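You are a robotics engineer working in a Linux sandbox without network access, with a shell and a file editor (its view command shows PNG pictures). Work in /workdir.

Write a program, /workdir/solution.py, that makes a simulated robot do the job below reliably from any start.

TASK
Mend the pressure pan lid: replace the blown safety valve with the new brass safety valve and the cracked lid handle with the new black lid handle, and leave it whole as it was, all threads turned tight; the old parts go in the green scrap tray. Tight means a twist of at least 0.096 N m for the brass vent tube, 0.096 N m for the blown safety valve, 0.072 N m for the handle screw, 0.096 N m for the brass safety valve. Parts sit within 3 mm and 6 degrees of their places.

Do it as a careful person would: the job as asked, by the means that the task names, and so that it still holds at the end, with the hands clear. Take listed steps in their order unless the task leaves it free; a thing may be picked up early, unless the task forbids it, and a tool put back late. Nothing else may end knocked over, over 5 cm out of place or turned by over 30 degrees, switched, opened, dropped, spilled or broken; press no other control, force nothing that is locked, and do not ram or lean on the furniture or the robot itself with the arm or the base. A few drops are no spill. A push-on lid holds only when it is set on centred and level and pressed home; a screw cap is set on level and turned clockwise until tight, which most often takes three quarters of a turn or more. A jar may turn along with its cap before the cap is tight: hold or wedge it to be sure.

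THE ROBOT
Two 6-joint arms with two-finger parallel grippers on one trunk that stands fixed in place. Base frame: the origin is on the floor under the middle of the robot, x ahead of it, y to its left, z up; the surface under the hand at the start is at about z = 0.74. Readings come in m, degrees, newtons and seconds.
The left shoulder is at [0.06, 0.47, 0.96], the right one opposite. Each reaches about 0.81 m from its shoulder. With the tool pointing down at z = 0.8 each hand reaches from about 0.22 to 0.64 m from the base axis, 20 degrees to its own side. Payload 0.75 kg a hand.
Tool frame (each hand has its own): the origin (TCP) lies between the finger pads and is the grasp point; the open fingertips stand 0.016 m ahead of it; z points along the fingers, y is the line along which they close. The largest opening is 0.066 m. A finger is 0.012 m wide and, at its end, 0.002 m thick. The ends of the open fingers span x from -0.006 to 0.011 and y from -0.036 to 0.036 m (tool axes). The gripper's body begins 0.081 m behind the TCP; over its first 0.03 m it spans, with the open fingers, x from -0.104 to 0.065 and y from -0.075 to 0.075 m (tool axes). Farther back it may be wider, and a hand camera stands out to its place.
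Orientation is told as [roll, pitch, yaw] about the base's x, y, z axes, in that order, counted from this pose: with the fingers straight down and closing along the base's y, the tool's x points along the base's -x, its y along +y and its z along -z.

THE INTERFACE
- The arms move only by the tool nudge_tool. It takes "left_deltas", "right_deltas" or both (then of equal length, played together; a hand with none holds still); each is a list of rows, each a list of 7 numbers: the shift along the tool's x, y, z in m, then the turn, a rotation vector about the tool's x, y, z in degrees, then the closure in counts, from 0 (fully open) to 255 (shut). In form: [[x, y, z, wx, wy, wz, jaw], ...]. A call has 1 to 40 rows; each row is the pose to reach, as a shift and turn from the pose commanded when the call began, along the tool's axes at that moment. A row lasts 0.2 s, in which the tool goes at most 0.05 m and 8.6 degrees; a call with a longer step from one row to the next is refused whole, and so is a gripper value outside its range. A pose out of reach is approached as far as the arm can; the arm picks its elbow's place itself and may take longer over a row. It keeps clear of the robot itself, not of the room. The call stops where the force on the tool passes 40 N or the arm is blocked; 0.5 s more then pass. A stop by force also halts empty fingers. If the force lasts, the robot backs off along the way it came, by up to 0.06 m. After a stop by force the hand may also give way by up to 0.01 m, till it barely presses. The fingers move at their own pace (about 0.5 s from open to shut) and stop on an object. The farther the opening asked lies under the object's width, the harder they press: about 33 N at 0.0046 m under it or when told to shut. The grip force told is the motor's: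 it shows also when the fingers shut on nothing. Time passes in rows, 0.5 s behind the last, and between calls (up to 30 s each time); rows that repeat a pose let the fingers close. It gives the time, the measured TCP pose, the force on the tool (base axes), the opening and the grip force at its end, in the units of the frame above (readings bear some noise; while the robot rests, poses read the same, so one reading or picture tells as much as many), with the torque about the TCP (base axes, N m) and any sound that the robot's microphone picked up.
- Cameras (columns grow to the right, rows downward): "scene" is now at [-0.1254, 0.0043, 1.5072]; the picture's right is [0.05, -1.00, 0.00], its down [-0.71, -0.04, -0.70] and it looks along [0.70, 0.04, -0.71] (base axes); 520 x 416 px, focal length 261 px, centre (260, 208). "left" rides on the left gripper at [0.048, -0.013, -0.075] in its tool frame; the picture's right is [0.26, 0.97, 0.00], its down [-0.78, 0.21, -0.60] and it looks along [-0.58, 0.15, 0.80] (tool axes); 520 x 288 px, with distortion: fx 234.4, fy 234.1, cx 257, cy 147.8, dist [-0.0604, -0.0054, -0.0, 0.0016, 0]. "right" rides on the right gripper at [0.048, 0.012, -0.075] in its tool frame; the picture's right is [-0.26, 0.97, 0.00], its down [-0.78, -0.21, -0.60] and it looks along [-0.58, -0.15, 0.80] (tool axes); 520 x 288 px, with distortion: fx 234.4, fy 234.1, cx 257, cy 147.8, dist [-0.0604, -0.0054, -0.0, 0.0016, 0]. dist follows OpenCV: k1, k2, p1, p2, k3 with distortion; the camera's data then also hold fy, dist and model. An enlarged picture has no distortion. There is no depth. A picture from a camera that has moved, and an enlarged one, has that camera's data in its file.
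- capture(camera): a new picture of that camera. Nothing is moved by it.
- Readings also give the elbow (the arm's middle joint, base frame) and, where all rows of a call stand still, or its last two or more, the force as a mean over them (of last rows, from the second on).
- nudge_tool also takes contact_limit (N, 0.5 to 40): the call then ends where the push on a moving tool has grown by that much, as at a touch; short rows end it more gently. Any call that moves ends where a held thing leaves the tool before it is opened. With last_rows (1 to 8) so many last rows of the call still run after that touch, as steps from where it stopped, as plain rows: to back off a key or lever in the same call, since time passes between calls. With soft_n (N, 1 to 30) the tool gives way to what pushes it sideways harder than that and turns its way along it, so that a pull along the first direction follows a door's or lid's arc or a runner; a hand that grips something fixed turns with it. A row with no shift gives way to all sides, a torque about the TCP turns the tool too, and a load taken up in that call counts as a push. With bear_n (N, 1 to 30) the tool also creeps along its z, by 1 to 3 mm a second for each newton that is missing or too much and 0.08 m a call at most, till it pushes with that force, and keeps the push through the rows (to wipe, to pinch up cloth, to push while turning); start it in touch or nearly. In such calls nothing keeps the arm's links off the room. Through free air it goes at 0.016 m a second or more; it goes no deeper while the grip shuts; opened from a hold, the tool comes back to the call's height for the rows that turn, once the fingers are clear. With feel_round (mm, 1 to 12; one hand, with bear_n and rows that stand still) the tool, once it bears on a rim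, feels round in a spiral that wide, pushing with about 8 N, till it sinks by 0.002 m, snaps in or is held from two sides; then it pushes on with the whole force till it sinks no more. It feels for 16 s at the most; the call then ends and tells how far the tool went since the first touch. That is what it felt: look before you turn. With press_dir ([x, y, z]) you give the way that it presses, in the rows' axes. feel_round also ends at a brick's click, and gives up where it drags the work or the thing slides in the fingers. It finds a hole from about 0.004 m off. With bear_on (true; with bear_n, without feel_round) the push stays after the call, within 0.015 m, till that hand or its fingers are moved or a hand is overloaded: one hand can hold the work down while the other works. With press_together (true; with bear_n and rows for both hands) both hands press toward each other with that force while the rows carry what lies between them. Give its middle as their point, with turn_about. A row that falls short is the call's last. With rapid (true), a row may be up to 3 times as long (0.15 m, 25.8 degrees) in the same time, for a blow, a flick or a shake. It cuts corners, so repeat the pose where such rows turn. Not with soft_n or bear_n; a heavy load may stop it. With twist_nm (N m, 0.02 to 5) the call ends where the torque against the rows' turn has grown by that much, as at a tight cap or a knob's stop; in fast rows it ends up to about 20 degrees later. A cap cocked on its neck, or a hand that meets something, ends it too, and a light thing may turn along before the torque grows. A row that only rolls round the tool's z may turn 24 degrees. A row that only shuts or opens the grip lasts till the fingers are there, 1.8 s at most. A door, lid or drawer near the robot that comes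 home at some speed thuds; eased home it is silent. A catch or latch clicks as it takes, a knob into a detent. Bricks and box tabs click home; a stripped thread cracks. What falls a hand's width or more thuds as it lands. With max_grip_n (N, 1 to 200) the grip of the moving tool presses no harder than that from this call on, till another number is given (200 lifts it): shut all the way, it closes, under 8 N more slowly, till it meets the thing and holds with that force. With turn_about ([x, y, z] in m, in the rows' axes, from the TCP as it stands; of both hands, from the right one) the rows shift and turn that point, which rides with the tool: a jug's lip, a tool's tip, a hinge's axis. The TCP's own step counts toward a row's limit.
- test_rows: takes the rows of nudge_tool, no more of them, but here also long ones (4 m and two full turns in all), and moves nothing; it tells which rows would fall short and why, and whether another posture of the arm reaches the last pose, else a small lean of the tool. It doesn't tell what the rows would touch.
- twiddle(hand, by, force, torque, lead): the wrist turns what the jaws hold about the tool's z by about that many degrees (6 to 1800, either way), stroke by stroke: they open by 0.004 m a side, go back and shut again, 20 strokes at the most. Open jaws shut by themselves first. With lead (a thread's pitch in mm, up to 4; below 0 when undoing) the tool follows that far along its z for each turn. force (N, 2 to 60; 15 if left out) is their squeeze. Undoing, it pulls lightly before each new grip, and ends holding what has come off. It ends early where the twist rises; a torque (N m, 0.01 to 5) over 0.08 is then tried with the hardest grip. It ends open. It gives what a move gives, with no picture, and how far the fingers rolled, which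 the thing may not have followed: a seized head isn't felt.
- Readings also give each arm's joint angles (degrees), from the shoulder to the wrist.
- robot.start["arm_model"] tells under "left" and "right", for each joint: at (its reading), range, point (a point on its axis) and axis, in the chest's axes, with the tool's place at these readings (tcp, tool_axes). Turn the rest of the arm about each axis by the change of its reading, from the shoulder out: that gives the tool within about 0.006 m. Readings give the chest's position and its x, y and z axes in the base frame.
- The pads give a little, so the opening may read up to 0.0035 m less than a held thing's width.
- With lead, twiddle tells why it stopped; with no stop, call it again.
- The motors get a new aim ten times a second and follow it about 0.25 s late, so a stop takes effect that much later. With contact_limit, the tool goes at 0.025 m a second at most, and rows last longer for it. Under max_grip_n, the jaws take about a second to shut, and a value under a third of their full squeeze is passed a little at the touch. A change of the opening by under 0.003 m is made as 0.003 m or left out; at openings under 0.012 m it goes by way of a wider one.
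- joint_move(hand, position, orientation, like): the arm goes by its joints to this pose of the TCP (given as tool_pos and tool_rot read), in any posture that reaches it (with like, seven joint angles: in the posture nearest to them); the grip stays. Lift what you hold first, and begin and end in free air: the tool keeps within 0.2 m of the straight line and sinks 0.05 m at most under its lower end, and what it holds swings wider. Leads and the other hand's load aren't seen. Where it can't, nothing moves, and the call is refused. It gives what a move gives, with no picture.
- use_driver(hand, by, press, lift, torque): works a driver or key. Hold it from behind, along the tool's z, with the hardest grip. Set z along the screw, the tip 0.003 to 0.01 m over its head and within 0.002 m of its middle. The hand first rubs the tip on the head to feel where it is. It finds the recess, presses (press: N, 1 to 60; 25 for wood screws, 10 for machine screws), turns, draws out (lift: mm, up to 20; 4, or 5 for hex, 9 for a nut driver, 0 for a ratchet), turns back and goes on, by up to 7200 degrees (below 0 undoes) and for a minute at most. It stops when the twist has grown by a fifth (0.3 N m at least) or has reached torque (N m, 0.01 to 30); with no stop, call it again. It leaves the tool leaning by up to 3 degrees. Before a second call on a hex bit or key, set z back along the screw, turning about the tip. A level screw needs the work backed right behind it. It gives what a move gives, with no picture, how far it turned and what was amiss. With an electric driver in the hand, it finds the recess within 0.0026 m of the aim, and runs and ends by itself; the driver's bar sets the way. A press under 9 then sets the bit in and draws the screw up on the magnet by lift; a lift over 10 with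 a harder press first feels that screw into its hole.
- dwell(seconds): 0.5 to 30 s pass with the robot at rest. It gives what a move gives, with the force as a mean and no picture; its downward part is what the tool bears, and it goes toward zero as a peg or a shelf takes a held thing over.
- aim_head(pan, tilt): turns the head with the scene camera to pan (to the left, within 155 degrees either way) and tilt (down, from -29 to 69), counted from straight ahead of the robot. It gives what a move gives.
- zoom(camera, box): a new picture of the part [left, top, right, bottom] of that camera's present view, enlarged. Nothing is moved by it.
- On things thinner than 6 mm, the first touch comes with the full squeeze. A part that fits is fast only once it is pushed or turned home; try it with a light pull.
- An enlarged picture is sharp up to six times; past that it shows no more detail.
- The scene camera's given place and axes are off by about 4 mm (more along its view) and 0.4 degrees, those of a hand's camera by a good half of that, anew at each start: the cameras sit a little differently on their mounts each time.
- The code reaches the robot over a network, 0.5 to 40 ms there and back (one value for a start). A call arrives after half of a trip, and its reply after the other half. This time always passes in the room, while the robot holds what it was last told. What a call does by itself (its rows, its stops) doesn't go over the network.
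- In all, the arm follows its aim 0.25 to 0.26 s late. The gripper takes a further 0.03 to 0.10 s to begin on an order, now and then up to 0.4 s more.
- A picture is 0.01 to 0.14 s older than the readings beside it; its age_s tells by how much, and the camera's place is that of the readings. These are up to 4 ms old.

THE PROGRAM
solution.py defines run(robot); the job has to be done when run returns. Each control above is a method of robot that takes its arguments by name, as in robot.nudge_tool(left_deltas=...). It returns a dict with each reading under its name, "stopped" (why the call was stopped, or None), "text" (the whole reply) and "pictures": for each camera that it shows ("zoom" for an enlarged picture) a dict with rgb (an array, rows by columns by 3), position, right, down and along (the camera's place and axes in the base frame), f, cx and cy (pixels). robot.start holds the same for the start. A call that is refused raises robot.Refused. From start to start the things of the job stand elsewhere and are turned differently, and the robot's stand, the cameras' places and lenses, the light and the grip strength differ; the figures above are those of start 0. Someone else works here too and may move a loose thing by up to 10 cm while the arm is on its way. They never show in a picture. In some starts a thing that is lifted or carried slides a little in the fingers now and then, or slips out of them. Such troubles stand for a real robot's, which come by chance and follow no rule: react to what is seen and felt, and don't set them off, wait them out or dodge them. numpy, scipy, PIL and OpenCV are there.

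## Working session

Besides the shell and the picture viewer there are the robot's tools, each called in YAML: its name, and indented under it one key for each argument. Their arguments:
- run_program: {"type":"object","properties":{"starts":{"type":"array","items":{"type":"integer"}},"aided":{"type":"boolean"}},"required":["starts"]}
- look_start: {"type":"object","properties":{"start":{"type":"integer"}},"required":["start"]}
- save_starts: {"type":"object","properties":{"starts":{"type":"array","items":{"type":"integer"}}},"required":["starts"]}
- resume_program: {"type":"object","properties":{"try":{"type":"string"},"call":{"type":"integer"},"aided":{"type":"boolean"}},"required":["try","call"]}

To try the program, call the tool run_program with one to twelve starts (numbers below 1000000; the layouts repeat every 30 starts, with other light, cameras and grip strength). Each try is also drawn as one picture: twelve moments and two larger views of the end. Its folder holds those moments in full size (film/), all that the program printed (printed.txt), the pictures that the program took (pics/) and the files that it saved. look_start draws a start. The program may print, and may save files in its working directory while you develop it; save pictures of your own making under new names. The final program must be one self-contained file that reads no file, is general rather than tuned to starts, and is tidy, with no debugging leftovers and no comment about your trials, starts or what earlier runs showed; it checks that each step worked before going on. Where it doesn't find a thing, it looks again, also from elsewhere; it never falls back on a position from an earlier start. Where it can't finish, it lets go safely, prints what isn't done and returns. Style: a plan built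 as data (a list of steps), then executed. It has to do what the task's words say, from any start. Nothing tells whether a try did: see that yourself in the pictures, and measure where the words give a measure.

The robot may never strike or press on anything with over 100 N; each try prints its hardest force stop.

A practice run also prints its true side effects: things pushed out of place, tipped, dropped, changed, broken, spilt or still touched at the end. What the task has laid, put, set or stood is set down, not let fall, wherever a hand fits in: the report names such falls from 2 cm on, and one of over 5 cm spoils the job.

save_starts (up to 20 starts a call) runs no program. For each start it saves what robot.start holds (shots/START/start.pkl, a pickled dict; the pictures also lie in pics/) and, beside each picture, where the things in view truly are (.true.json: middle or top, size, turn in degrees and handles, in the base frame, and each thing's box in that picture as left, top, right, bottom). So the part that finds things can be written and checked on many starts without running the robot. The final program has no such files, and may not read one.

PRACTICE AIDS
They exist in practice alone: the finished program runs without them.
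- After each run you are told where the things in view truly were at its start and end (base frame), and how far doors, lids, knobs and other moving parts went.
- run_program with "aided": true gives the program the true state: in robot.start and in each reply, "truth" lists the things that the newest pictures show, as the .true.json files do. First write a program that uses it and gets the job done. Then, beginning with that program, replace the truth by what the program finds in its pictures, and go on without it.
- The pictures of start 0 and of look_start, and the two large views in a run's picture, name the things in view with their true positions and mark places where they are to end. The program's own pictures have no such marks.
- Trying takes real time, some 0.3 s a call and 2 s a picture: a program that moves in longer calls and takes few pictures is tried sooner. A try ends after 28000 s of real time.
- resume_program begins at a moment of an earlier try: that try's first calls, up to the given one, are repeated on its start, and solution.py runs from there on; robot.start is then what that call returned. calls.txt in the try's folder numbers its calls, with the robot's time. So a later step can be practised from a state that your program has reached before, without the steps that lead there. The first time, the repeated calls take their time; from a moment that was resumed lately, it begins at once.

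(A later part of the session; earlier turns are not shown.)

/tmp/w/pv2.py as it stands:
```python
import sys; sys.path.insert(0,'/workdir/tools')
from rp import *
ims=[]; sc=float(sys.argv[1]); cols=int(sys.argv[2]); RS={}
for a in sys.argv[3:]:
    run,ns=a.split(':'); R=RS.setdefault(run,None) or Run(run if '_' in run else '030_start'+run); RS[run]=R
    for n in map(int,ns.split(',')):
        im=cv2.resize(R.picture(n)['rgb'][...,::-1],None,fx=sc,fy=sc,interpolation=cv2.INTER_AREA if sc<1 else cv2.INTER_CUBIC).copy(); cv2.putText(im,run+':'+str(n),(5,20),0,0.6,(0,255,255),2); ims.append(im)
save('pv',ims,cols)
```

run_program:
  starts: [60,61,62,64,67,68,69,70,71,72,73,78]
  aided: true

```text
start 60: the program ran to its end; ended at 2551 s after 1621 calls; force stops 0; side effects: none; picture: runs/038_start60/film.png
truly, at the start (base frame, m): pressure pan lid middle [0.438, 0.129, 0.76], turned -87.0 degrees; black lid handle middle [0.442, 0.47, 0.773], turned -2.0 degrees; steel hand guard middle [0.442, 0.041, 0.801], turned -87.0 degrees; small whistle weight middle [0.437, 0.141, 0.802], turned -87.0 degrees; cracked lid handle middle [0.444, -0.003, 0.769], turned -87.0 degrees; scrap tray top [0.463, -0.25, 0.744], turned -79.0 degrees; cross screwdriver middle [0.437, 0.343, 0.759], turned -2.0 degrees; repair tray middle [0.439, 0.405, 0.76], turned -92.0 degrees; green scrap tray middle [0.463, -0.25, 0.755], turned -79.0 degrees
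truly, at the end (base frame, m): pressure pan lid middle [0.433, 0.126, 0.76], turned -89.0 degrees; black lid handle middle [0.438, -0.006, 0.769], turned -87.0 degrees; steel hand guard middle [0.435, 0.037, 0.801], turned -89.0 degrees; small whistle weight middle [0.433, 0.137, 0.802], turned -89.0 degrees; handle screw middle [0.435, 0.051, 0.785], turned -145.0 degrees; handle screw middle [0.435, 0.027, 0.785], turned -80.0 degrees; blown safety valve middle [0.497, -0.267, 0.753], turned -49.0 degrees; cracked lid handle middle [0.471, -0.225, 0.752], turned 11.0 degrees; scrap tray top [0.463, -0.25, 0.744], turned -79.0 degrees; repair tray middle [0.442, 0.405, 0.76], turned -93.0 degrees; cross screwdriver middle [0.438, 0.343, 0.759], turned -3.0 degrees
Setback in 'stand the inner screw in its hole': the inner screw does not go into its place
left: [] real 4983

start 61: the program ran to its end; ended at 2709 s after 1759 calls; force stops 0; side effects: none; picture: runs/038_start61/film.png
truly, at the start (base frame, m): pressure pan lid middle [0.484, 0.082, 0.76], turned -119.0 degrees; black lid handle middle [0.471, 0.443, 0.773], turned 7.0 degrees; steel hand guard middle [0.441, 0.005, 0.801], turned -119.0 degrees; small whistle weight middle [0.489, 0.092, 0.802], turned -119.0 degrees; brass safety valve middle [0.53, 0.556, 0.749], turned 106.0 degrees; handle screw middle [0.447, 0.017, 0.785], turned -119.0 degrees; handle screw middle [0.436, -0.004, 0.785], turned -119.0 degrees; blown safety valve middle [0.467, 0.052, 0.779], turned -119.0 degrees; cracked lid handle middle [0.419, -0.034, 0.769], turned -119.0 degrees; scrap tray top [0.469, -0.243, 0.744], turned -87.0 degrees; cross screwdriver middle [0.486, 0.317, 0.759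], turned 7.0 degrees; repair tray middle [0.479, 0.379, 0.76], turned -83.0 degrees; green scrap tray middle [0.469, -0.243, 0.755], turned -87.0 degrees
truly, at the end (base frame, m): pressure pan lid middle [0.482, 0.078, 0.76], turned -119.0 degrees; black lid handle middle [0.417, -0.037, 0.769], turned -120.0 degrees; steel hand guard middle [0.439, 0.0, 0.801], turned -117.0 degrees; brass vent tube middle [0.488, 0.088, 0.787], turned -119.0 degrees; small whistle weight middle [0.488, 0.088, 0.802], turned -119.0 degrees; handle screw middle [0.447, 0.012, 0.785], turned -61.0 degrees; handle screw middle [0.435, -0.009, 0.785], turned -113.0 degrees; blown safety valve middle [0.438, -0.283, 0.753], turned -117.0 degrees; cracked lid handle middle [0.465, -0.223, 0.752], turned -176.0 degrees; scrap tray top [0.469, -0.243, 0.744], turned -87.0 degrees; repair tray middle [0.479, 0.379, 0.76], turned -84.0 degrees; cross screwdriver middle [0.486, 0.317, 0.759], turned 6.0 degrees
left: [] real 5324

start 62: the program ran to its end; ended at 2563 s after 1651 calls; force stops 1, the hardest at 40 N; side effects: none; picture: runs/038_start62/film.png
truly, at the start (base frame, m): pressure pan lid middle [0.449, 0.103, 0.76], turned -117.0 degrees; black lid handle middle [0.456, 0.473, 0.773], turned -3.0 degrees; steel hand guard middle [0.408, 0.025, 0.801], turned -117.0 degrees; small whistle weight middle [0.454, 0.114, 0.802], turned -117.0 degrees; handle screw middle [0.415, 0.037, 0.785], turned -117.0 degrees; handle screw middle [0.404, 0.016, 0.785], turned -117.0 degrees; cracked lid handle middle [0.388, -0.014, 0.769], turned -117.0 degrees; scrap tray top [0.442, -0.237, 0.744], turned -82.0 degrees; cross screwdriver middle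 [0.45, 0.346, 0.759], turned -3.0 degrees; green scrap tray middle [0.442, -0.237, 0.755], turned -82.0 degrees; repair tray middle [0.453, 0.408, 0.76], turned -93.0 degrees; pan lid leaflet middle [0.773, 0.088, 0.873], turned -93.0 degrees
truly, at the end (base frame, m): pressure pan lid middle [0.446, 0.101, 0.76], turned -120.0 degrees; black lid handle middle [0.379, -0.013, 0.769], turned -121.0 degrees; steel hand guard middle [0.402, 0.024, 0.801], turned -119.0 degrees; brass vent tube middle [0.451, 0.111, 0.787], turned -119.0 degrees; small whistle weight middle [0.451, 0.111, 0.802], turned -119.0 degrees; handle screw middle [0.409, 0.037, 0.785], turned -166.0 degrees; handle screw middle [0.397, 0.016, 0.785], turned 159.0 degrees; blown safety valve middle [0.431, -0.277, 0.753], turned -53.0 degrees; cracked lid handle middle [0.436, -0.216, 0.752], turned -172.0 degrees; scrap tray top [0.443, -0.236, 0.744], turned -82.0 degrees; repair tray middle [0.456, 0.406, 0.76], turned -93.0 degrees; cross screwdriver middle [0.452, 0.345, 0.759], turned -3.0 degrees
Setback in 'start the outer screw on its thread': the left arm stopped: stopped in row 2 (left hand): the force on the tool passed its limit at 40 N (the readings are from after the stop); the commanded pose is now the measured one
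left: [] real 5047

start 64: the program ran to its end; ended at 2500 s after 1522 calls; force stops 0; side effects: none; picture: runs/038_start64/film.png
truly, at the start (base frame, m): pressure pan lid middle [0.443, 0.067, 0.76], turned -122.0 degrees; black lid handle middle [0.512, 0.435, 0.773], turned 2.0 degrees; steel hand guard middle [0.396, -0.008, 0.801], turned -122.0 degrees; small whistle weight middle [0.449, 0.076, 0.802], turned -122.0 degrees; brass safety valve middle [0.37, 0.38, 0.753], turned -92.0 degrees; handle screw middle [0.403, 0.003, 0.785], turned -122.0 degrees; handle screw middle [0.391, -0.017, 0.785], turned -122.0 degrees; cracked lid handle middle [0.373, -0.046, 0.769], turned -122.0 degrees; scrap tray top [0.53, -0.25, 0.744], turned -89.0 degrees; cross screwdriver middle [0.517, 0.308, 0.759], turned 2.0 degrees; green scrap tray middle [0.53, -0.25, 0.755], turned -89.0 degrees; repair tray middle [0.514, 0.37, 0.76], turned -88.0 degrees
truly, at the end (base frame, m): pressure pan lid middle [0.441, 0.069, 0.76], turned -122.0 degrees; black lid handle middle [0.371, -0.043, 0.769], turned -122.0 degrees; steel hand guard middle [0.394, -0.007, 0.801], turned -117.0 degrees; brass vent tube middle [0.447, 0.078, 0.787], turned -122.0 degrees; small whistle weight middle [0.447, 0.078, 0.802], turned -122.0 degrees; handle screw middle [0.401, 0.006, 0.785], turned -59.0 degrees; handle screw middle [0.389, -0.015, 0.785], turned 162.0 degrees; blown safety valve middle [0.423, -0.216, 0.753], turned -148.0 degrees; cracked lid handle middle [0.527, -0.275, 0.752], turned 178.0 degrees; scrap tray top [0.53, -0.25, 0.744], turned -89.0 degrees; repair tray middle [0.514, 0.371, 0.76], turned -88.0 degrees
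left: [] real 4909

start 67: the program ran to its end; ended at 2395 s after 1464 calls; force stops 0; side effects: none; picture: runs/038_start67/film.png
truly, at the start (base frame, m): pressure pan lid middle [0.421, 0.051, 0.76], turned -119.0 degrees; black lid handle middle [0.399, 0.408, 0.773], turned 0.0 degrees; steel hand guard middle [0.378, -0.026, 0.801], turned -119.0 degrees; small whistle weight middle [0.426, 0.061, 0.802], turned -119.0 degrees; brass safety valve middle [0.404, 0.475, 0.749], turned -7.0 degrees; handle screw middle [0.385, -0.014, 0.785], turned -119.0 degrees; handle screw middle [0.373, -0.035, 0.785], turned -119.0 degrees; cracked lid handle middle [0.357, -0.065, 0.769], turned -119.0 degrees; scrap tray top [0.425, -0.293, 0.744], turned -90.0 degrees; green scrap tray middle [0.425, -0.293, 0.755], turned -90.0 degrees; cross screwdriver middle [0.399, 0.281, 0.759], turned 0.0 degrees; repair tray middle [0.399, 0.343, 0.76], turned -90.0 degrees
truly, at the end (base frame, m): pressure pan lid middle [0.416, 0.051, 0.76], turned -119.0 degrees; black lid handle middle [0.352, -0.064, 0.769], turned -119.0 degrees; steel hand guard middle [0.373, -0.026, 0.801], turned -120.0 degrees; brass vent tube middle [0.422, 0.061, 0.787], turned -119.0 degrees; small whistle weight middle [0.422, 0.061, 0.802], turned -119.0 degrees; handle screw middle [0.38, -0.014, 0.785], turned -150.0 degrees; handle screw middle [0.368, -0.035, 0.785], turned -112.0 degrees; blown safety valve middle [0.348, -0.329, 0.753], turned -1.0 degrees; cracked lid handle middle [0.42, -0.268, 0.752], turned 180.0 degrees; scrap tray top [0.425, -0.293, 0.744], turned -90.0 degrees; repair tray middle [0.399, 0.343, 0.76], turned -90.0 degrees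; cross screwdriver middle [0.399, 0.281, 0.759], turned 0.0 degrees
left: [] real 4460

start 68: the program ran to its end; ended at 2719 s after 1791 calls; force stops 0; side effects: none; picture: runs/038_start68/film.png
truly, at the start (base frame, m): pressure pan lid middle [0.406, 0.211, 0.76], turned -65.0 degrees; black lid handle middle [0.442, 0.571, 0.773], turned 6.0 degrees; steel hand guard middle [0.443, 0.131, 0.801], turned -65.0 degrees; brass vent tube middle [0.401, 0.222, 0.787], turned -65.0 degrees; small whistle weight middle [0.401, 0.222, 0.802], turned -65.0 degrees; brass safety valve middle [0.464, 0.425, 0.758], turned -126.0 degrees; handle screw middle [0.438, 0.144, 0.785], turned -65.0 degrees; blown safety valve middle [0.421, 0.18, 0.779], turned -65.0 degrees; cracked lid handle middle [0.462, 0.091, 0.769], turned -65.0 degrees; scrap tray top [0.472, -0.132, 0.744], turned -90.0 degrees; cross screwdriver middle [0.454, 0.444, 0.759], turned 5.0 degrees; green scrap tray middle [0.472, -0.132, 0.755], turned -90.0 degrees; repair tray middle [0.449, 0.506, 0.76], turned -85.0 degrees; pan lid leaflet middle [0.765, 0.172, 0.873], turned -97.0 degrees
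truly, at the end (base frame, m): pressure pan lid middle [0.412, 0.208, 0.76], turned -65.0 degrees; black lid handle middle [0.467, 0.088, 0.769], turned -65.0 degrees; steel hand guard middle [0.449, 0.127, 0.801], turned -61.0 degrees; small whistle weight middle [0.407, 0.218, 0.802], turned -65.0 degrees; handle screw middle [0.443, 0.14, 0.785], turned -83.0 degrees; handle screw middle [0.453, 0.119, 0.785], turned 115.0 degrees; blown safety valve middle [0.378, -0.093, 0.753], turned -31.0 degrees; cracked lid handle middle [0.48, -0.157, 0.752], turned 0.0 degrees; scrap tray top [0.472, -0.132, 0.744], turned -90.0 degrees; repair tray middle [0.45, 0.506, 0.76], turned -85.0 degrees; cross screwdriver middle [0.456, 0.444, 0.759], turned 5.0 degrees
Setback in 'stand the new valve in its hole': the new valve is not where it was
left: [] real 5268

start 69: the program ran to its end; ended at 2556 s after 1529 calls; force stops 0; side effects: none; picture: runs/038_start69/film.png
truly, at the start (base frame, m): pressure pan lid middle [0.471, 0.181, 0.76], turned -70.0 degrees; black lid handle middle [0.499, 0.513, 0.773], turned -1.0 degrees; steel hand guard middle [0.502, 0.098, 0.801], turned -70.0 degrees; brass vent tube middle [0.467, 0.192, 0.787], turned -70.0 degrees; small whistle weight middle [0.467, 0.192, 0.802], turned -70.0 degrees; brass safety valve middle [0.447, 0.574, 0.749], turned 134.0 degrees; cracked lid handle middle [0.517, 0.057, 0.769], turned -70.0 degrees; scrap tray top [0.487, -0.151, 0.744], turned -90.0 degrees; green scrap tray middle [0.487, -0.151, 0.755], turned -90.0 degrees; cross screwdriver middle [0.498, 0.386, 0.759], turned -1.0 degrees; repair tray middle [0.499, 0.448, 0.76], turned -91.0 degrees
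truly, at the end (base frame, m): pressure pan lid middle [0.471, 0.182, 0.76], turned -72.0 degrees; black lid handle middle [0.514, 0.057, 0.769], turned -69.0 degrees; steel hand guard middle [0.499, 0.097, 0.801], turned -72.0 degrees; small whistle weight middle [0.467, 0.193, 0.802], turned -72.0 degrees; handle screw middle [0.495, 0.111, 0.785], turned 179.0 degrees; handle screw middle [0.502, 0.089, 0.785], turned -1.0 degrees; blown safety valve middle [0.393, -0.117, 0.753], turned -61.0 degrees; cracked lid handle middle [0.484, -0.174, 0.752], turned 179.0 degrees; scrap tray top [0.487, -0.151, 0.744], turned -90.0 degrees; repair tray middle [0.498, 0.447, 0.76], turned -91.0 degrees; cross screwdriver middle [0.498, 0.385, 0.759], turned -1.0 degrees
left: [] real 4840

start 70: the program ran to its end; ended at 912 s after 558 calls; force stops 0; side effects: spares tray tipped; handle screw on the floor; spares tray on the floor; new handle on the floor; new valve on the floor; lid screwdriver on the floor; picture: runs/038_start70/film.png
truly, at the start (base frame, m): pressure pan lid middle [0.497, 0.13, 0.76], turned -92.0 degrees; black lid handle middle [0.423, 0.472, 0.773], turned 6.0 degrees; steel hand guard middle [0.494, 0.041, 0.801], turned -92.0 degrees; small whistle weight middle [0.498, 0.141, 0.802], turned -92.0 degrees; brass safety valve middle [0.272, 0.395, 0.762], turned -60.0 degrees; cracked lid handle middle [0.493, -0.003, 0.769], turned -92.0 degrees; scrap tray top [0.466, -0.228, 0.744], turned -91.0 degrees; green scrap tray middle [0.466, -0.228, 0.755], turned -91.0 degrees; cross screwdriver middle [0.436, 0.345, 0.759], turned 6.0 degrees; repair tray middle [0.429, 0.407, 0.76], turned -84.0 degrees
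truly, at the end (base frame, m): pressure pan lid middle [0.433, 0.482, 0.76], turned -104.0 degrees; black lid handle middle [0.509, 0.926, 0.008], turned -88.0 degrees; steel hand guard middle [0.552, 0.374, 0.741], turned -99.0 degrees; small whistle weight middle [0.436, 0.493, 0.802], turned -104.0 degrees; brass safety valve middle [0.127, 1.185, 0.009], turned 1.0 degrees; handle screw middle [0.038, 0.451, 0.003], turned 119.0 degrees; blown safety valve middle [0.425, 0.449, 0.779], turned -104.0 degrees; cracked lid handle middle [0.485, 0.328, 0.766], turned -117.0 degrees; scrap tray top [0.466, -0.228, 0.744], turned -91.0 degrees
Setback in 'stand the outer screw in the rack': the repair tray is not where it was
Setback in 'stand the outer screw in the rack': the repair tray is nowhere to be seen
Setback in 'stand the outer screw in the rack': the repair tray is nowhere to be seen
Setback in 'stand the outer screw in the rack': the repair tray is nowhere to be seen
Setback in 'stand the outer screw in the rack': the repair tray is nowhere to be seen
Setback in 'stand the outer screw in the rack': the repair tray is nowhere to be seen
left: ['stand the outer screw in the rack'] real 1953

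start 71: the program ran to its end; ended at 2670 s after 1654 calls; force stops 0; side effects: none; picture: runs/038_start71/film.png
truly, at the start (base frame, m): pressure pan lid middle [0.473, 0.155, 0.76], turned -97.0 degrees; black lid handle middle [0.539, 0.52, 0.773], turned 1.0 degrees; steel hand guard middle [0.463, 0.067, 0.801], turned -97.0 degrees; small whistle weight middle [0.475, 0.166, 0.802], turned -97.0 degrees; brass safety valve middle [0.572, 0.607, 0.749], turned 93.0 degrees; handle screw middle [0.465, 0.081, 0.785], turned -97.0 degrees; handle screw middle [0.462, 0.057, 0.785], turned -97.0 degrees; blown safety valve middle [0.469, 0.12, 0.779], turned -97.0 degrees; cracked lid handle middle [0.458, 0.023, 0.769], turned -97.0 degrees; scrap tray top [0.545, -0.19, 0.744], turned -90.0 degrees; cross screwdriver middle [0.542, 0.393, 0.759], turned 1.0 degrees; repair tray middle [0.54, 0.455, 0.76], turned -89.0 degrees; green scrap tray middle [0.545, -0.19, 0.755], turned -90.0 degrees
truly, at the end (base frame, m): pressure pan lid middle [0.473, 0.15, 0.76], turned -98.0 degrees; black lid handle middle [0.456, 0.018, 0.769], turned -97.0 degrees; steel hand guard middle [0.461, 0.062, 0.801], turned -99.0 degrees; small whistle weight middle [0.475, 0.161, 0.802], turned -98.0 degrees; handle screw middle [0.463, 0.076, 0.785], turned 20.0 degrees; handle screw middle [0.46, 0.052, 0.785], turned -74.0 degrees; blown safety valve middle [0.456, -0.152, 0.753], turned -61.0 degrees; cracked lid handle middle [0.542, -0.214, 0.752], turned 180.0 degrees; scrap tray top [0.545, -0.19, 0.744], turned -90.0 degrees; repair tray middle [0.541, 0.455, 0.76], turned -89.0 degrees; cross screwdriver middle [0.542, 0.393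, 0.759], turned 1.0 degrees
Setback in 'stand the new valve in its hole': the new valve is not where it was
left: [] real 5276

start 72: the program ran to its end; ended at 2832 s after 1823 calls; force stops 1, the hardest at 40 N; side effects: none; picture: runs/038_start72/film.png
truly, at the start (base frame, m): pressure pan lid middle [0.51, 0.13, 0.76], turned -126.0 degrees; black lid handle middle [0.563, 0.482, 0.773], turned 1.0 degrees; steel hand guard middle [0.458, 0.058, 0.801], turned -126.0 degrees; small whistle weight middle [0.516, 0.139, 0.802], turned -126.0 degrees; brass safety valve middle [0.365, 0.355, 0.749], turned -165.0 degrees; cracked lid handle middle [0.432, 0.022, 0.769], turned -126.0 degrees; scrap tray top [0.531, -0.251, 0.744], turned -100.0 degrees; cross screwdriver middle [0.566, 0.355, 0.759], turned 1.0 degrees
truly, at the end (base frame, m): pressure pan lid middle [0.506, 0.133, 0.76], turned -123.0 degrees; black lid handle middle [0.433, 0.023, 0.769], turned -124.0 degrees; steel hand guard middle [0.457, 0.06, 0.801], turned -123.0 degrees; brass vent tube middle [0.512, 0.142, 0.787], turned -123.0 degrees; small whistle weight middle [0.512, 0.142, 0.802], turned -123.0 degrees; handle screw middle [0.465, 0.07, 0.785], turned -122.0 degrees; handle screw middle [0.452, 0.05, 0.785], turned 161.0 degrees; blown safety valve middle [0.453, -0.197, 0.753], turned -70.0 degrees; cracked lid handle middle [0.515, -0.265, 0.752], turned 171.0 degrees; scrap tray top [0.532, -0.25, 0.744], turned -100.0 degrees
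left: [] real 5444

start 73: the program ran to its end; ended at 2511 s after 1601 calls; force stops 1, the hardest at 40 N; side effects: none; picture: runs/038_start73/film.png
truly, at the start (base frame, m): pressure pan lid middle [0.411, 0.093, 0.76], turned -115.0 degrees; black lid handle middle [0.458, 0.483, 0.773], turned -3.0 degrees; steel hand guard middle [0.374, 0.013, 0.801], turned -115.0 degrees; small whistle weight middle [0.416, 0.103, 0.802], turned -115.0 degrees; brass safety valve middle [0.301, 0.504, 0.762], turned -115.0 degrees; handle screw middle [0.38, 0.026, 0.785], turned -115.0 degrees; handle screw middle [0.369, 0.004, 0.785], turned -115.0 degrees; cracked lid handle middle [0.355, -0.027, 0.769], turned -115.0 degrees; scrap tray top [0.449, -0.248, 0.744], turned -89.0 degrees; green scrap tray middle [0.449, -0.248, 0.755], turned -89.0 degrees; cross screwdriver middle [0.451, 0.356, 0.759], turned -3.0 degrees; repair tray middle [0.454, 0.418, 0.76], turned -93.0 degrees
truly, at the end (base frame, m): pressure pan lid middle [0.409, 0.095, 0.76], turned -116.0 degrees; black lid handle middle [0.35, -0.024, 0.769], turned -116.0 degrees; steel hand guard middle [0.369, 0.016, 0.801], turned -117.0 degrees; small whistle weight middle [0.414, 0.105, 0.802], turned -116.0 degrees; handle screw middle [0.376, 0.028, 0.785], turned -43.0 degrees; handle screw middle [0.365, 0.006, 0.785], turned 163.0 degrees; blown safety valve middle [0.403, -0.287, 0.753], turned -58.0 degrees; cracked lid handle middle [0.442, -0.227, 0.752], turned -179.0 degrees; scrap tray top [0.449, -0.248, 0.744], turned -89.0 degrees; repair tray middle [0.451, 0.419, 0.76], turned -93.0 degrees; cross screwdriver middle [0.448, 0.357, 0.759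], turned -3.0 degrees
left: [] real 4923

start 78: the program ran to its end; ended at 2688 s after 1708 calls; force stops 0; side effects: none; picture: runs/038_start78/film.png
truly, at the start (base frame, m): pressure pan lid middle [0.398, 0.109, 0.76], turned -106.0 degrees; black lid handle middle [0.449, 0.469, 0.773], turned 5.0 degrees; steel hand guard middle [0.374, 0.024, 0.801], turned -106.0 degrees; small whistle weight middle [0.401, 0.12, 0.802], turned -106.0 degrees; brass safety valve middle [0.403, 0.527, 0.749], turned -3.0 degrees; handle screw middle [0.378, 0.037, 0.785], turned -106.0 degrees; handle screw middle [0.371, 0.014, 0.785], turned -106.0 degrees; cracked lid handle middle [0.361, -0.018, 0.769], turned -106.0 degrees; scrap tray top [0.424, -0.234, 0.744], turned -93.0 degrees; cross screwdriver middle [0.46, 0.343, 0.759], turned 5.0 degrees; repair tray middle [0.454, 0.405, 0.76], turned -85.0 degrees; green scrap tray middle [0.424, -0.234, 0.755], turned -93.0 degrees; pan lid leaflet middle [0.767, 0.088, 0.873], turned -99.0 degrees
truly, at the end (base frame, m): pressure pan lid middle [0.392, 0.104, 0.76], turned -105.0 degrees; black lid handle middle [0.355, -0.023, 0.769], turned -106.0 degrees; steel hand guard middle [0.369, 0.019, 0.801], turned -105.0 degrees; small whistle weight middle [0.395, 0.115, 0.802], turned -105.0 degrees; handle screw middle [0.372, 0.032, 0.785], turned 177.0 degrees; handle screw middle [0.365, 0.009, 0.785], turned -73.0 degrees; blown safety valve middle [0.338, -0.263, 0.753], turned -19.0 degrees; cracked lid handle middle [0.417, -0.21, 0.752], turned 176.0 degrees; scrap tray top [0.424, -0.234, 0.744], turned -93.0 degrees; repair tray middle [0.452, 0.405, 0.76], turned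 -85.0 degrees; cross screwdriver middle [0.457, 0.343, 0.759], turned 5.0 degrees
left: [] real 5195
```

```bash
cd /workdir; grep -n "STEP\|>>>\|STOPPED\|SOUND" runs/038_start70/log.txt | cut -c1-160; awk '/STEP 4 /,/>>>/' runs/038_start70/log.txt | cut -c1-200 | tail -80
```

```text
1:#0 STEP 0 find the things t 0.0 real 0
35:#48 STEP 1 pull the lid within reach t 58.8 real 180
52:#73 STEP 2 undo the outer screw t 101.2 real 260
193:#227 STEP 3 undo the inner screw t 408.3 real 929
321:#363 STEP 4 stand the inner screw in the rack t 678.7 real 1498
358:#409 STEP 5 stand the outer screw in the rack t 736.4 real 1591
379:#440 SOUND ['heard: thud, thud, thud, thud']
382:#443 >>> Setback in 'stand the outer screw in the rack': the repair tray is not where it was
407:#486 >>> Setback in 'stand the outer screw in the rack': the repair tray is nowhere to be seen
408:#504 >>> Setback in 'stand the outer screw in the rack': the repair tray is nowhere to be seen
409:#522 >>> Setback in 'stand the outer screw in the rack': the repair tray is nowhere to be seen
410:#540 >>> Setback in 'stand the outer screw in the rack': the repair tray is nowhere to be seen
411:#558 >>> Setback in 'stand the outer screw in the rack': the repair tray is nowhere to be seen
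412:#558 >>> left: ['stand the outer screw in the rack'] real 1953
#363 STEP 4 stand the inner screw in the rack t 678.7 real 1498
#363  TAKE left inner screw cost 0.6 lean 0 open 23 tip [ 0.  -2.8 -2.5] q [ 51.  42.  73.   1.  64. -36.]
#365    travel l 2 to [385.1  69.3 832.7] miss [ 1.7 -0.4  0.2  0.1 -0.1  0.4]
#367   sight l lid 0.75 n1105 w0 [-0.3 -0.7 -0.7 -0.1  0.  -0.5] offs [ 0.4  0.2  0.1 -1.3  0.2  0.2] at 398 157 y-99.1 TRUE 399 146 760 y-100 t0 2.7s
#367   refit l inner screw 0.92 n230 w0 moved [-0.   0.3  0.1 -0.1 -0.  -0. ] on lid [86.   0.3 56.9] y101 t0 TRUE 386 72 790 y-65 t0
#371     settle 3 [-0.9  0.5  0.2  0.1 -0.  -0.1]
#373   sight l lid 0.74 n998 w0 [ 0.1  0.1  0.  -0.   0.  -0.1] offs [ 0.4  0.2  0.1 -1.3  0.2  0.2] at 398 157 y-99.2 TRUE 399 146 760 y-100 t0 1.7s
#373   refit l inner screw 0.92 n229 w0 moved [ 0.  -0.   0.1  0.2 -0.1 -0. ] on lid [86.   0.3 57. ] y101 t0 TRUE 386 72 790 y-65 t0
#374     line_up 1 [ -0.1  -0.5 -12.3  -0.1  -0.4  -0.2]
#375     plumb off 1.7 F [-1.   1.3  2.1]
#382     line_up 7 [-0.8  0.5 -4.2 -0.  -0.3 -0.2]
#383     sink 1 left -2.0 xyz [383.   70.5 793.1] F [-4.1  4.7  1.5]
#384     grip l 0.0 7.7 33.2
#385     plumb off -4.7 F [ 1.6 -1.9 -3.8]
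#386   follows False [0.59, 0.51]
#387     plumb off 1.2 F [ 7.6 -9.7 -2.7]
#388   refit l inner screw 0.92 n146 w0 moved [ 0.6  0.  -0.2 -0.3 -0.6 -0. ] on left [ 2.   0.1 11.2] y90 t1 TRUE 383 74 815 y-68 t0
#388  PUT left inner screw repair tray [-70.4   0.   22. ] 0 cost 0.2 lean 2 open 23 q [ 14.  18. 129.  -0.  34. -68.]
#391    travel l 3 to [392.1 402.7 807.3] miss [ 0.6  0.3 -0.5  0.2 -0.2  0.2]
#393   sight l repair tray 0.84 n822 w0 [ 1.  -0.4 -1.4 -0.3 -0.3 -0.1] offs [ 0.5  0.1 -0.  -1.5  0.8  0.4] at 427 409 y6.7 TRUE 429 407 760 y-84 t0 1.0s
#394   refit l inner screw 0.94 n137 w0 moved [-0.1 -0.1  0.2  0.8 -0.2 -0. ] on left [ 1.9  0.1 11.4] y90 t1 TRUE 394 403 805 y-63 t0
#395    travel l 1 to [357.2 398.8 794.2] miss [-2.1 -0.4 -1.9 -0.1  0.5 -0.2]
#397     settle 1 [-0.2  0.5  0.6  0.2  0.3  0.4]
#399   sight l repair tray 0.88 n613 w0 [-0.4  0.2  0.1 -0.1  0.1 -0.1] offs [ 0.5  0.1 -0.  -1.7  0.7  0.5] at 427 409 y6.6 TRUE 429 407 760 y-84 t0 0.5s
#399   refit l inner screw 0.91 n209 w0 moved [-0.   0.   0.2  0.1  0.3 -0. ] on left [ 1.9  0.1 11.6] y90 t0 TRUE 360 399 772 y-63 t1
#400     line_up 1 [-1.7  0.7 -2.6 -0.1  0.6 -0.1]
#401     sink 1 left -0.5 xyz [355.1 401.3 755.3] F [-4.1  1.   3. ]
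#401   sunk to 11.3 aside [-1.9  0.6] holes [[0.0, 0.0]]
#402     plumb off -0.1 F [-4.7  0.6  5.4]
#404     sink 2 left 0.8 xyz [354.8 401.9 744.8] F [-4.3  0.7 10.1]
#404   sunk to 0.8 aside [-2.2  1.2] holes [[0.0, 0.0]]
#404   PLUGGED inner screw 8 0.8
#405     bear 2 xyz [355.2 399.9 758.4] F [-2.9 -0.2  2.8]
#406     grip l 0.0232 23.6 0.1
#407     plumb off 1.1 F [ 1.3 -1.2 -4.1]
#409   sight l repair tray 0.85 n637 w0 [ 0.2  0.9 -0.1 -0.1  0.  -0.1] offs [ 0.6  0.1 -0.  -1.8  0.7  0.6] at 427 409 y6.4 TRUE 429 408 760 y-84 t0 0.6s
#409   refit l inner screw 0.83 n232 w0 moved [-1.1  0.7 -0.  -0.2 -0.1 -0.1] on repair tray [-71.2   0.4  22.1] y0 t0 TRUE 359 401 755 y-63 t0
#409 STEP 5 stand the outer screw in the rack t 736.4 real 1591
#411    travel l 2 to [380.8  48.4 853.4] miss [ 2.8 -0.4  3.9 -1.  -0.1  0.4]
#413   sight l lid 0.75 n1222 w0 [-2.2 -3.2  0.2 -0.1  0.2 -1.4] offs [ 0.5  0.2 -0.3 -1.7  0.6  0.7] at 399 158 y-100.4 TRUE 398 146 760 y-101 t0 1.1s
#413   refit l outer screw 0.85 n236 w0 moved [ 0.7  0.2  0.3 -0.3  0.5  0.1] on lid [110.7   0.2  57.1] y102 t0 TRUE 379 49 790 y-145 t0
#413  TAKE left outer screw cost 4.0 lean 7 open 23 tip [ 0.   4.7 -1.1] q [ 50.  40.  78.   7.  56. 139.]
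#416    travel l 3 to [379.2  54.1 832.7] miss [-0.2  0.2 -0.8  0.3  0.1 -0.3]
#418   sight l lid 0.73 n1034 w0 [ 0.8 -1.3  0.9  0.  -0.1  0. ] offs [ 0.4  0.4 -0.4 -1.7  0.7  0.6] at 399 158 y-100.3 TRUE 398 146 760 y-101 t0 2.8s
#418   refit l outer screw 0.84 n233 w0 moved [-0.6  0.3 -0.1  0.1 -0.3  0. ] on lid [110.1   0.5  57. ] y102 t0 TRUE 379 49 790 y-145 t0
#420     settle 1 [ 0.5  0.9 -0.4  0.3  0.1  0.4]
#422   sight l lid 0.73 n898 w0 [ 0.4 -0.4  0.3  0.  -0.  -0.2] offs [ 0.3  0.4 -0.4 -1.7  0.7  0.7] at 399 158 y-100.4 TRUE 398 146 760 y-101 t0 1.7s
#422   refit l outer screw 0.85 n230 w0 moved [-0.1  0.  -0.   0.5 -0.2 -0. ] on lid [109.9   0.5  57. ] y102 t0 TRUE 379 49 790 y-145 t0
#423     line_up 1 [  0.5  -0.  -11.2  -0.3  -0.4   0.1]
#424     plumb off 1.1 F [-0.7  0.4  2.3]
#431     line_up 7 [-0.5  1.1 -3.5  0.2 -0.3 -0. ]
#433     sink 2 left 1.4 xyz [380.3  55.6 798.1] F [-3.2  2.7  2. ]
#434     grip l 0.0 7.4 32.5
#435     plumb off -5.0 F [  8.1 -10.4  -7.5]
#436   follows False [0.7, 0.66]
#437     plumb off -9.9 F [ 6.9 -7.8 -9.4]
#438   refit l outer screw 0.74 n124 w0 moved [-0.7  0.3  0.7 -2.  -9.5  0. ] on left [ 5.5  0.2 17.7] y-90 t10 TRUE 378 55 803 y-151 t4
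#438  PUT left outer screw repair tray [-30.3   0.   22. ] 0 cost 2.2 lean 17 open 23 q [ -1.  20. 127.  33.  32.  69.]
#440 SOUND ['heard: thud, thud, thud, thud']
#441    travel l 3 to [393.9 433.6 812. ] miss [ 1.  -1.8  0.8  0.3 -0.5 -0.3]
#443   sight l repair tray 0.11 n460 w1 [ 0. -0. -0.  0.  0.  0.] offs [ 0.3  0.4 -0.4 -1.7  0.7  0.7] at 427 409 y6.4 TRUE 429 408 760 y-84 t0 2.4s
#443 >>> Setback in 'stand the outer screw in the rack': the repair tray is not where it was
```

View /workdir/runs/038_start70/film.png

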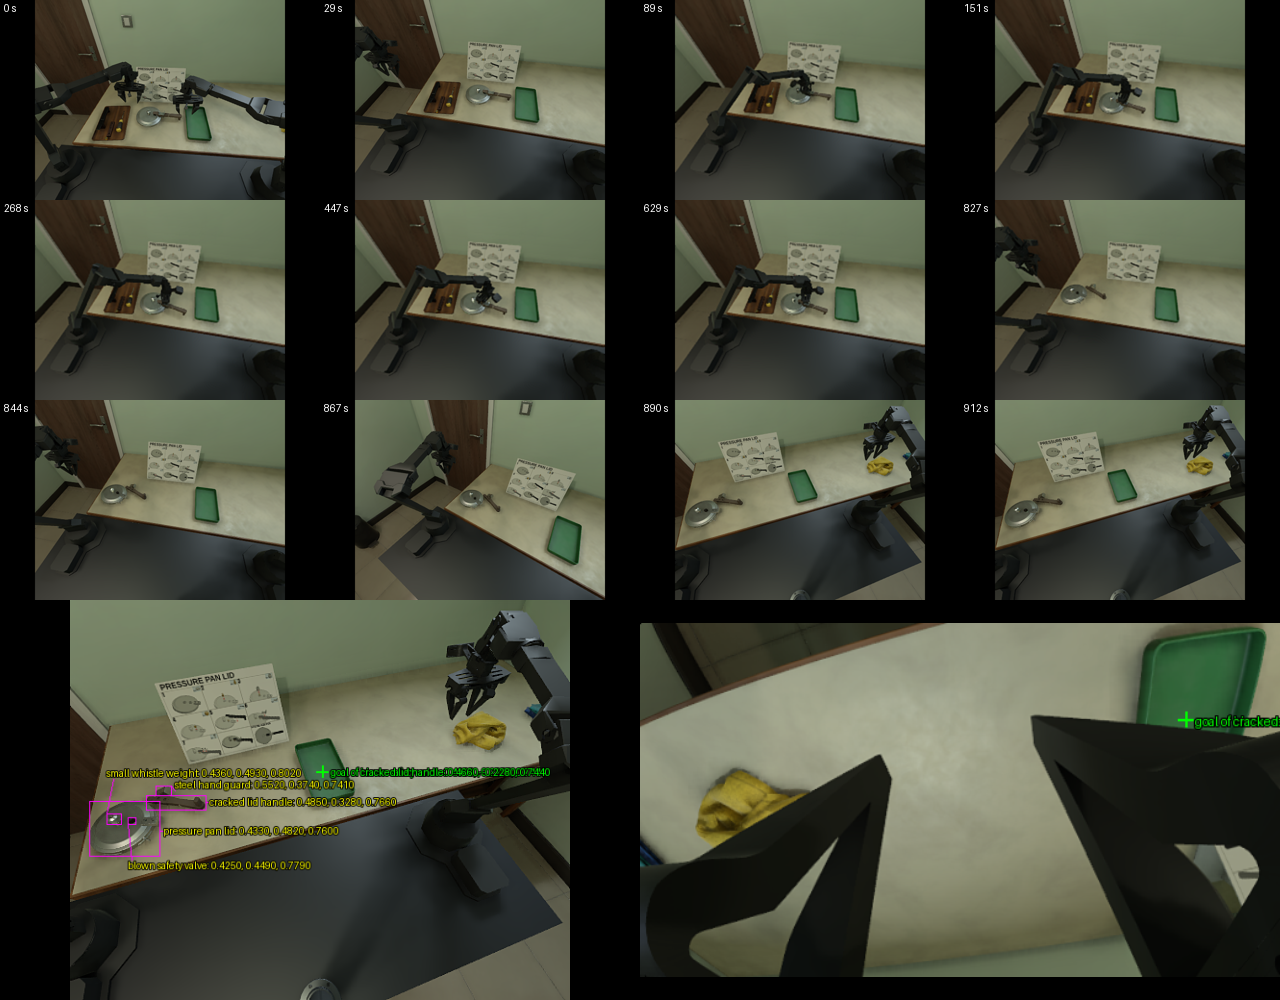

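```bash
cd /workdir && awk '/STEP 2 /,/STEP 3 /' runs/038_start70/log.txt | grep "refit\|engage\|strokes\|WRENCH\|sameness" | cut -c1-170 | awk '/refit/{r=$0; sub(/.*on lid/,"",r); next} {print $0 "   |" r}' | cut -c1-200; python3 /tmp/w/pv2.py 1 3 038_start70:421,422,436,438,442,443; grep -h follows runs/03[058]*/log.txt | awk '{gsub(/[\[\],]/,""); printf "%s:%.2f ", substr($3,1,1), $5-$4}' | fold -w 200
```

```text
#98   engage 25 rise 0.2 wound 2159 tip [ 0.5 -0.5 53.1]   | [109.9  -0.1  52.2] y0 t0 TRUE 387 65 785 y-101 t0
#132   engage 27 rise 0.5 wound 2121 tip [ 0.6  0.1 53.1]   | [109.8  -0.1  52.5] y38 t0 TRUE 386 65 785 y-65 t0
#132   sameness 0.27   | [109.8  -0.1  52.5] y38 t0 TRUE 386 65 785 y-65 t0
#143   engage 4 rise 0.6 wound 2083 tip [-0.9 -0.  53.1]   | [109.9  -0.1  52.6] y76 t0 TRUE 385 64 785 y-26 t0
#143   sameness 0.13   | [109.9  -0.1  52.6] y76 t0 TRUE 385 64 785 y-26 t0
#143   WRENCHED outer screw -1 calls 70 wound 2083 TRUE 385 64 785 y-26 t0   | [109.9  -0.1  52.6] y76 t0 TRUE 385 64 785 y-26 t0
#147   engage 4 rise 0.5 wound 2083 tip [-0.9 -0.  53. ]   | [109.9  -0.1  52.5] y76 t0 TRUE 385 64 785 y-26 t0
#148     strokes 5 19 -19.0 xyz [382.7  66.2 793.6] F [ 1.6 -1.   1.7] op 0.0 T -0.01 real 503   | [109.9  -0.1  52.5] y76 t0 TRUE 385 64 785 y-26 t0
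#170   engage 20 rise 0.7 wound 2083 tip [ 1.   0.4 53.3]   | [109.9  -0.1  52.7] y76 t0 TRUE 379 58 785 y-2 t0
#171     strokes 5 19 -19.0 xyz [376.3  57.2 793.7] F [-1.8  1.   3.1] op 7.4 T -0.09 real 608   | [109.9  -0.1  52.7] y76 t0 TRUE 379 58 785 y-2 t0
#172     strokes 5 38 0 xyz [376.1  56.7 793.9] F [-2.4  2.5  1.9] op 7.4 T -0.05 real 638   | [109.9  -0.1  52.7] y76 t0 TRUE 379 58 785 y-2 t0
#176   engage 2 rise 1.4 wound 1703 tip [-0.7  0.1 53.5]   | [109.9  -0.1  53.4] y96 t0 TRUE 378 56 786 y-6 t0
#177     strokes 5 19 -19.0 xyz [375.3  57.6 794.2] F [ 0.4 -0.8  3.3] op 7.4 T -0.01 real 667   | [109.9  -0.1  53.4] y96 t0 TRUE 378 56 786 y-6 t0
#178     strokes 5 38 0 xyz [375.6  56.6 794.6] F [ 1.3 -0.9  4.2] op 7.4 T -0.03 real 690   | [109.9  -0.1  53.4] y96 t0 TRUE 378 56 786 y-6 t0
#185   engage 5 rise 2.3 wound 1323 tip [ 0.4  0.3 54.2]   | [109.8  -0.1  54.3] y116 t0 TRUE 378 55 787 y-11 t0
#186     strokes 5 19 -19.0 xyz [376.5  53.7 795.9] F [ 0.  -0.6 -0.1] op 7.4 T -0.07 real 722   | [109.8  -0.1  54.3] y116 t0 TRUE 378 55 787 y-11 t0
#187     strokes 5 38 0 xyz [376.6  53.3 796.2] F [ 0.4 -0.8  0.4] op 7.4 T -0.06 real 744   | [109.8  -0.1  54.3] y116 t0 TRUE 378 55 787 y-11 t0
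#191   engage 2 rise 3.1 wound 943 tip [ 0.6 -0.2 55.9]   | [109.8  -0.1  55.1] y136 t0 TRUE 379 54 787 y-21 t0
#192     strokes 5 19 -19.0 xyz [376.7  53.5 797.1] F [-0.9  1.   0.5] op 7.4 T -0.06 real 770   | [109.8  -0.1  55.1] y136 t0 TRUE 379 54 787 y-21 t0
#193     strokes 5 38 0 xyz [376.3  53.5 797.5] F [ 1.  -0.6  1.2] op 7.4 T -0.01 real 791   | [109.8  -0.1  55.1] y136 t0 TRUE 379 54 787 y-21 t0
#205   engage 10 rise 4.0 wound 563 tip [-0.   0.1 56.3]   | [109.7  -0.1  56. ] y156 t0 TRUE 379 54 788 y-21 t0
#206     strokes 5 19 -19.0 xyz [376.8  52.8 797.1] F [ 0.4 -0.5  0.2] op 7.4 T -0.07 real 821   | [109.7  -0.1  56. ] y156 t0 TRUE 379 54 788 y-21 t0
#207     strokes 5 38 0 xyz [376.3  53.5 797.4] F [-1.9  1.3  0. ] op 7.4 T -0.06 real 840   | [109.7  -0.1  56. ] y156 t0 TRUE 379 54 788 y-21 t0
#211   engage 2 rise 4.8 wound 183 tip [ 0.9  0.3 57.2]   | [109.7  -0.   56.8] y176 t0 TRUE 379 53 789 y-23 t0
#212     strokes 5 19 -19.0 xyz [376.8  53.6 797.8] F [ 3.6 -4.1  1.5] op 7.4 T -0.09 real 863   | [109.7  -0.   56.8] y176 t0 TRUE 379 53 789 y-23 t0
#213     strokes 5 38 0 xyz [377.2  52.8 798.4] F [ 1.6 -1.4  1.6] op 7.4 T 0.02 real 885   | [109.7  -0.   56.8] y176 t0 TRUE 379 53 789 y-23 t0
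#221   engage 6 rise 5.4 wound -196 tip [ 0.1 -0.4 56.5]   | [109.8  -0.2  57.4] y-163 t0 TRUE 379 53 790 y-23 t0
#222     strokes 5 19 -19.0 xyz [377.6  52.8 797.8] F [-2.2  2.6  1.1] op 7.7 T -0.01 real 915   | [109.8  -0.2  57.4] y-163 t0 TRUE 379 53 790 y-23 t0
#223     strokes 2 38 0 xyz [377.4  52.9 798.3] F [ 1.5 -0.8  0.6] op 7.4 T 0.04 real 924   | [109.8  -0.2  57.4] y-163 t0 TRUE 379 53 790 y-23 t0
F:0.01 F:0.01 F:-0.07 F:-0.01 F:-0.01 F:0.00 F:0.00 F:-0.01 F:0.11 F:-0.02 F:0.00 F:-0.01 F:0.00 F:0.15 F:0.01 F:0.02 F:0.00 F:0.12 F:0.00 F:0.02 F:0.01 F:0.11 F:-0.04 F:0.00 F:0.05 F:0.14 F:-0.11 F:-
0.06 F:0.01 F:0.01 F:0.00 F:0.01 F:-0.01 F:0.02 F:0.00 F:-0.08 F:0.03 F:0.03 F:0.10 F:0.01 F:0.00 F:-0.01 F:0.01 F:0.00 F:-0.16 F:-0.01 F:0.05 F:-0.01 F:-0.10 F:0.04 F:-0.26 F:0.03 F:-0.12 F:-0.01 F:0
.00 F:-0.01 F:-0.01 F:-0.01 F:0.08 F:-0.01 F:-0.08 F:0.00 F:-0.03 F:-0.07 F:0.04 F:0.14 F:-0.01 F:-0.03 F:0.00 F:-0.03 F:0.01 F:-0.02 F:0.03 F:0.00 F:0.01 F:-0.05 F:0.01 F:0.06 F:0.00 F:-0.08 F:-0.04 
F:0.01 F:-0.01 F:0.00 F:0.07 F:0.01 F:0.00 F:-0.03 F:-0.03 F:0.01 F:-0.04 F:0.16 F:-0.02 
```

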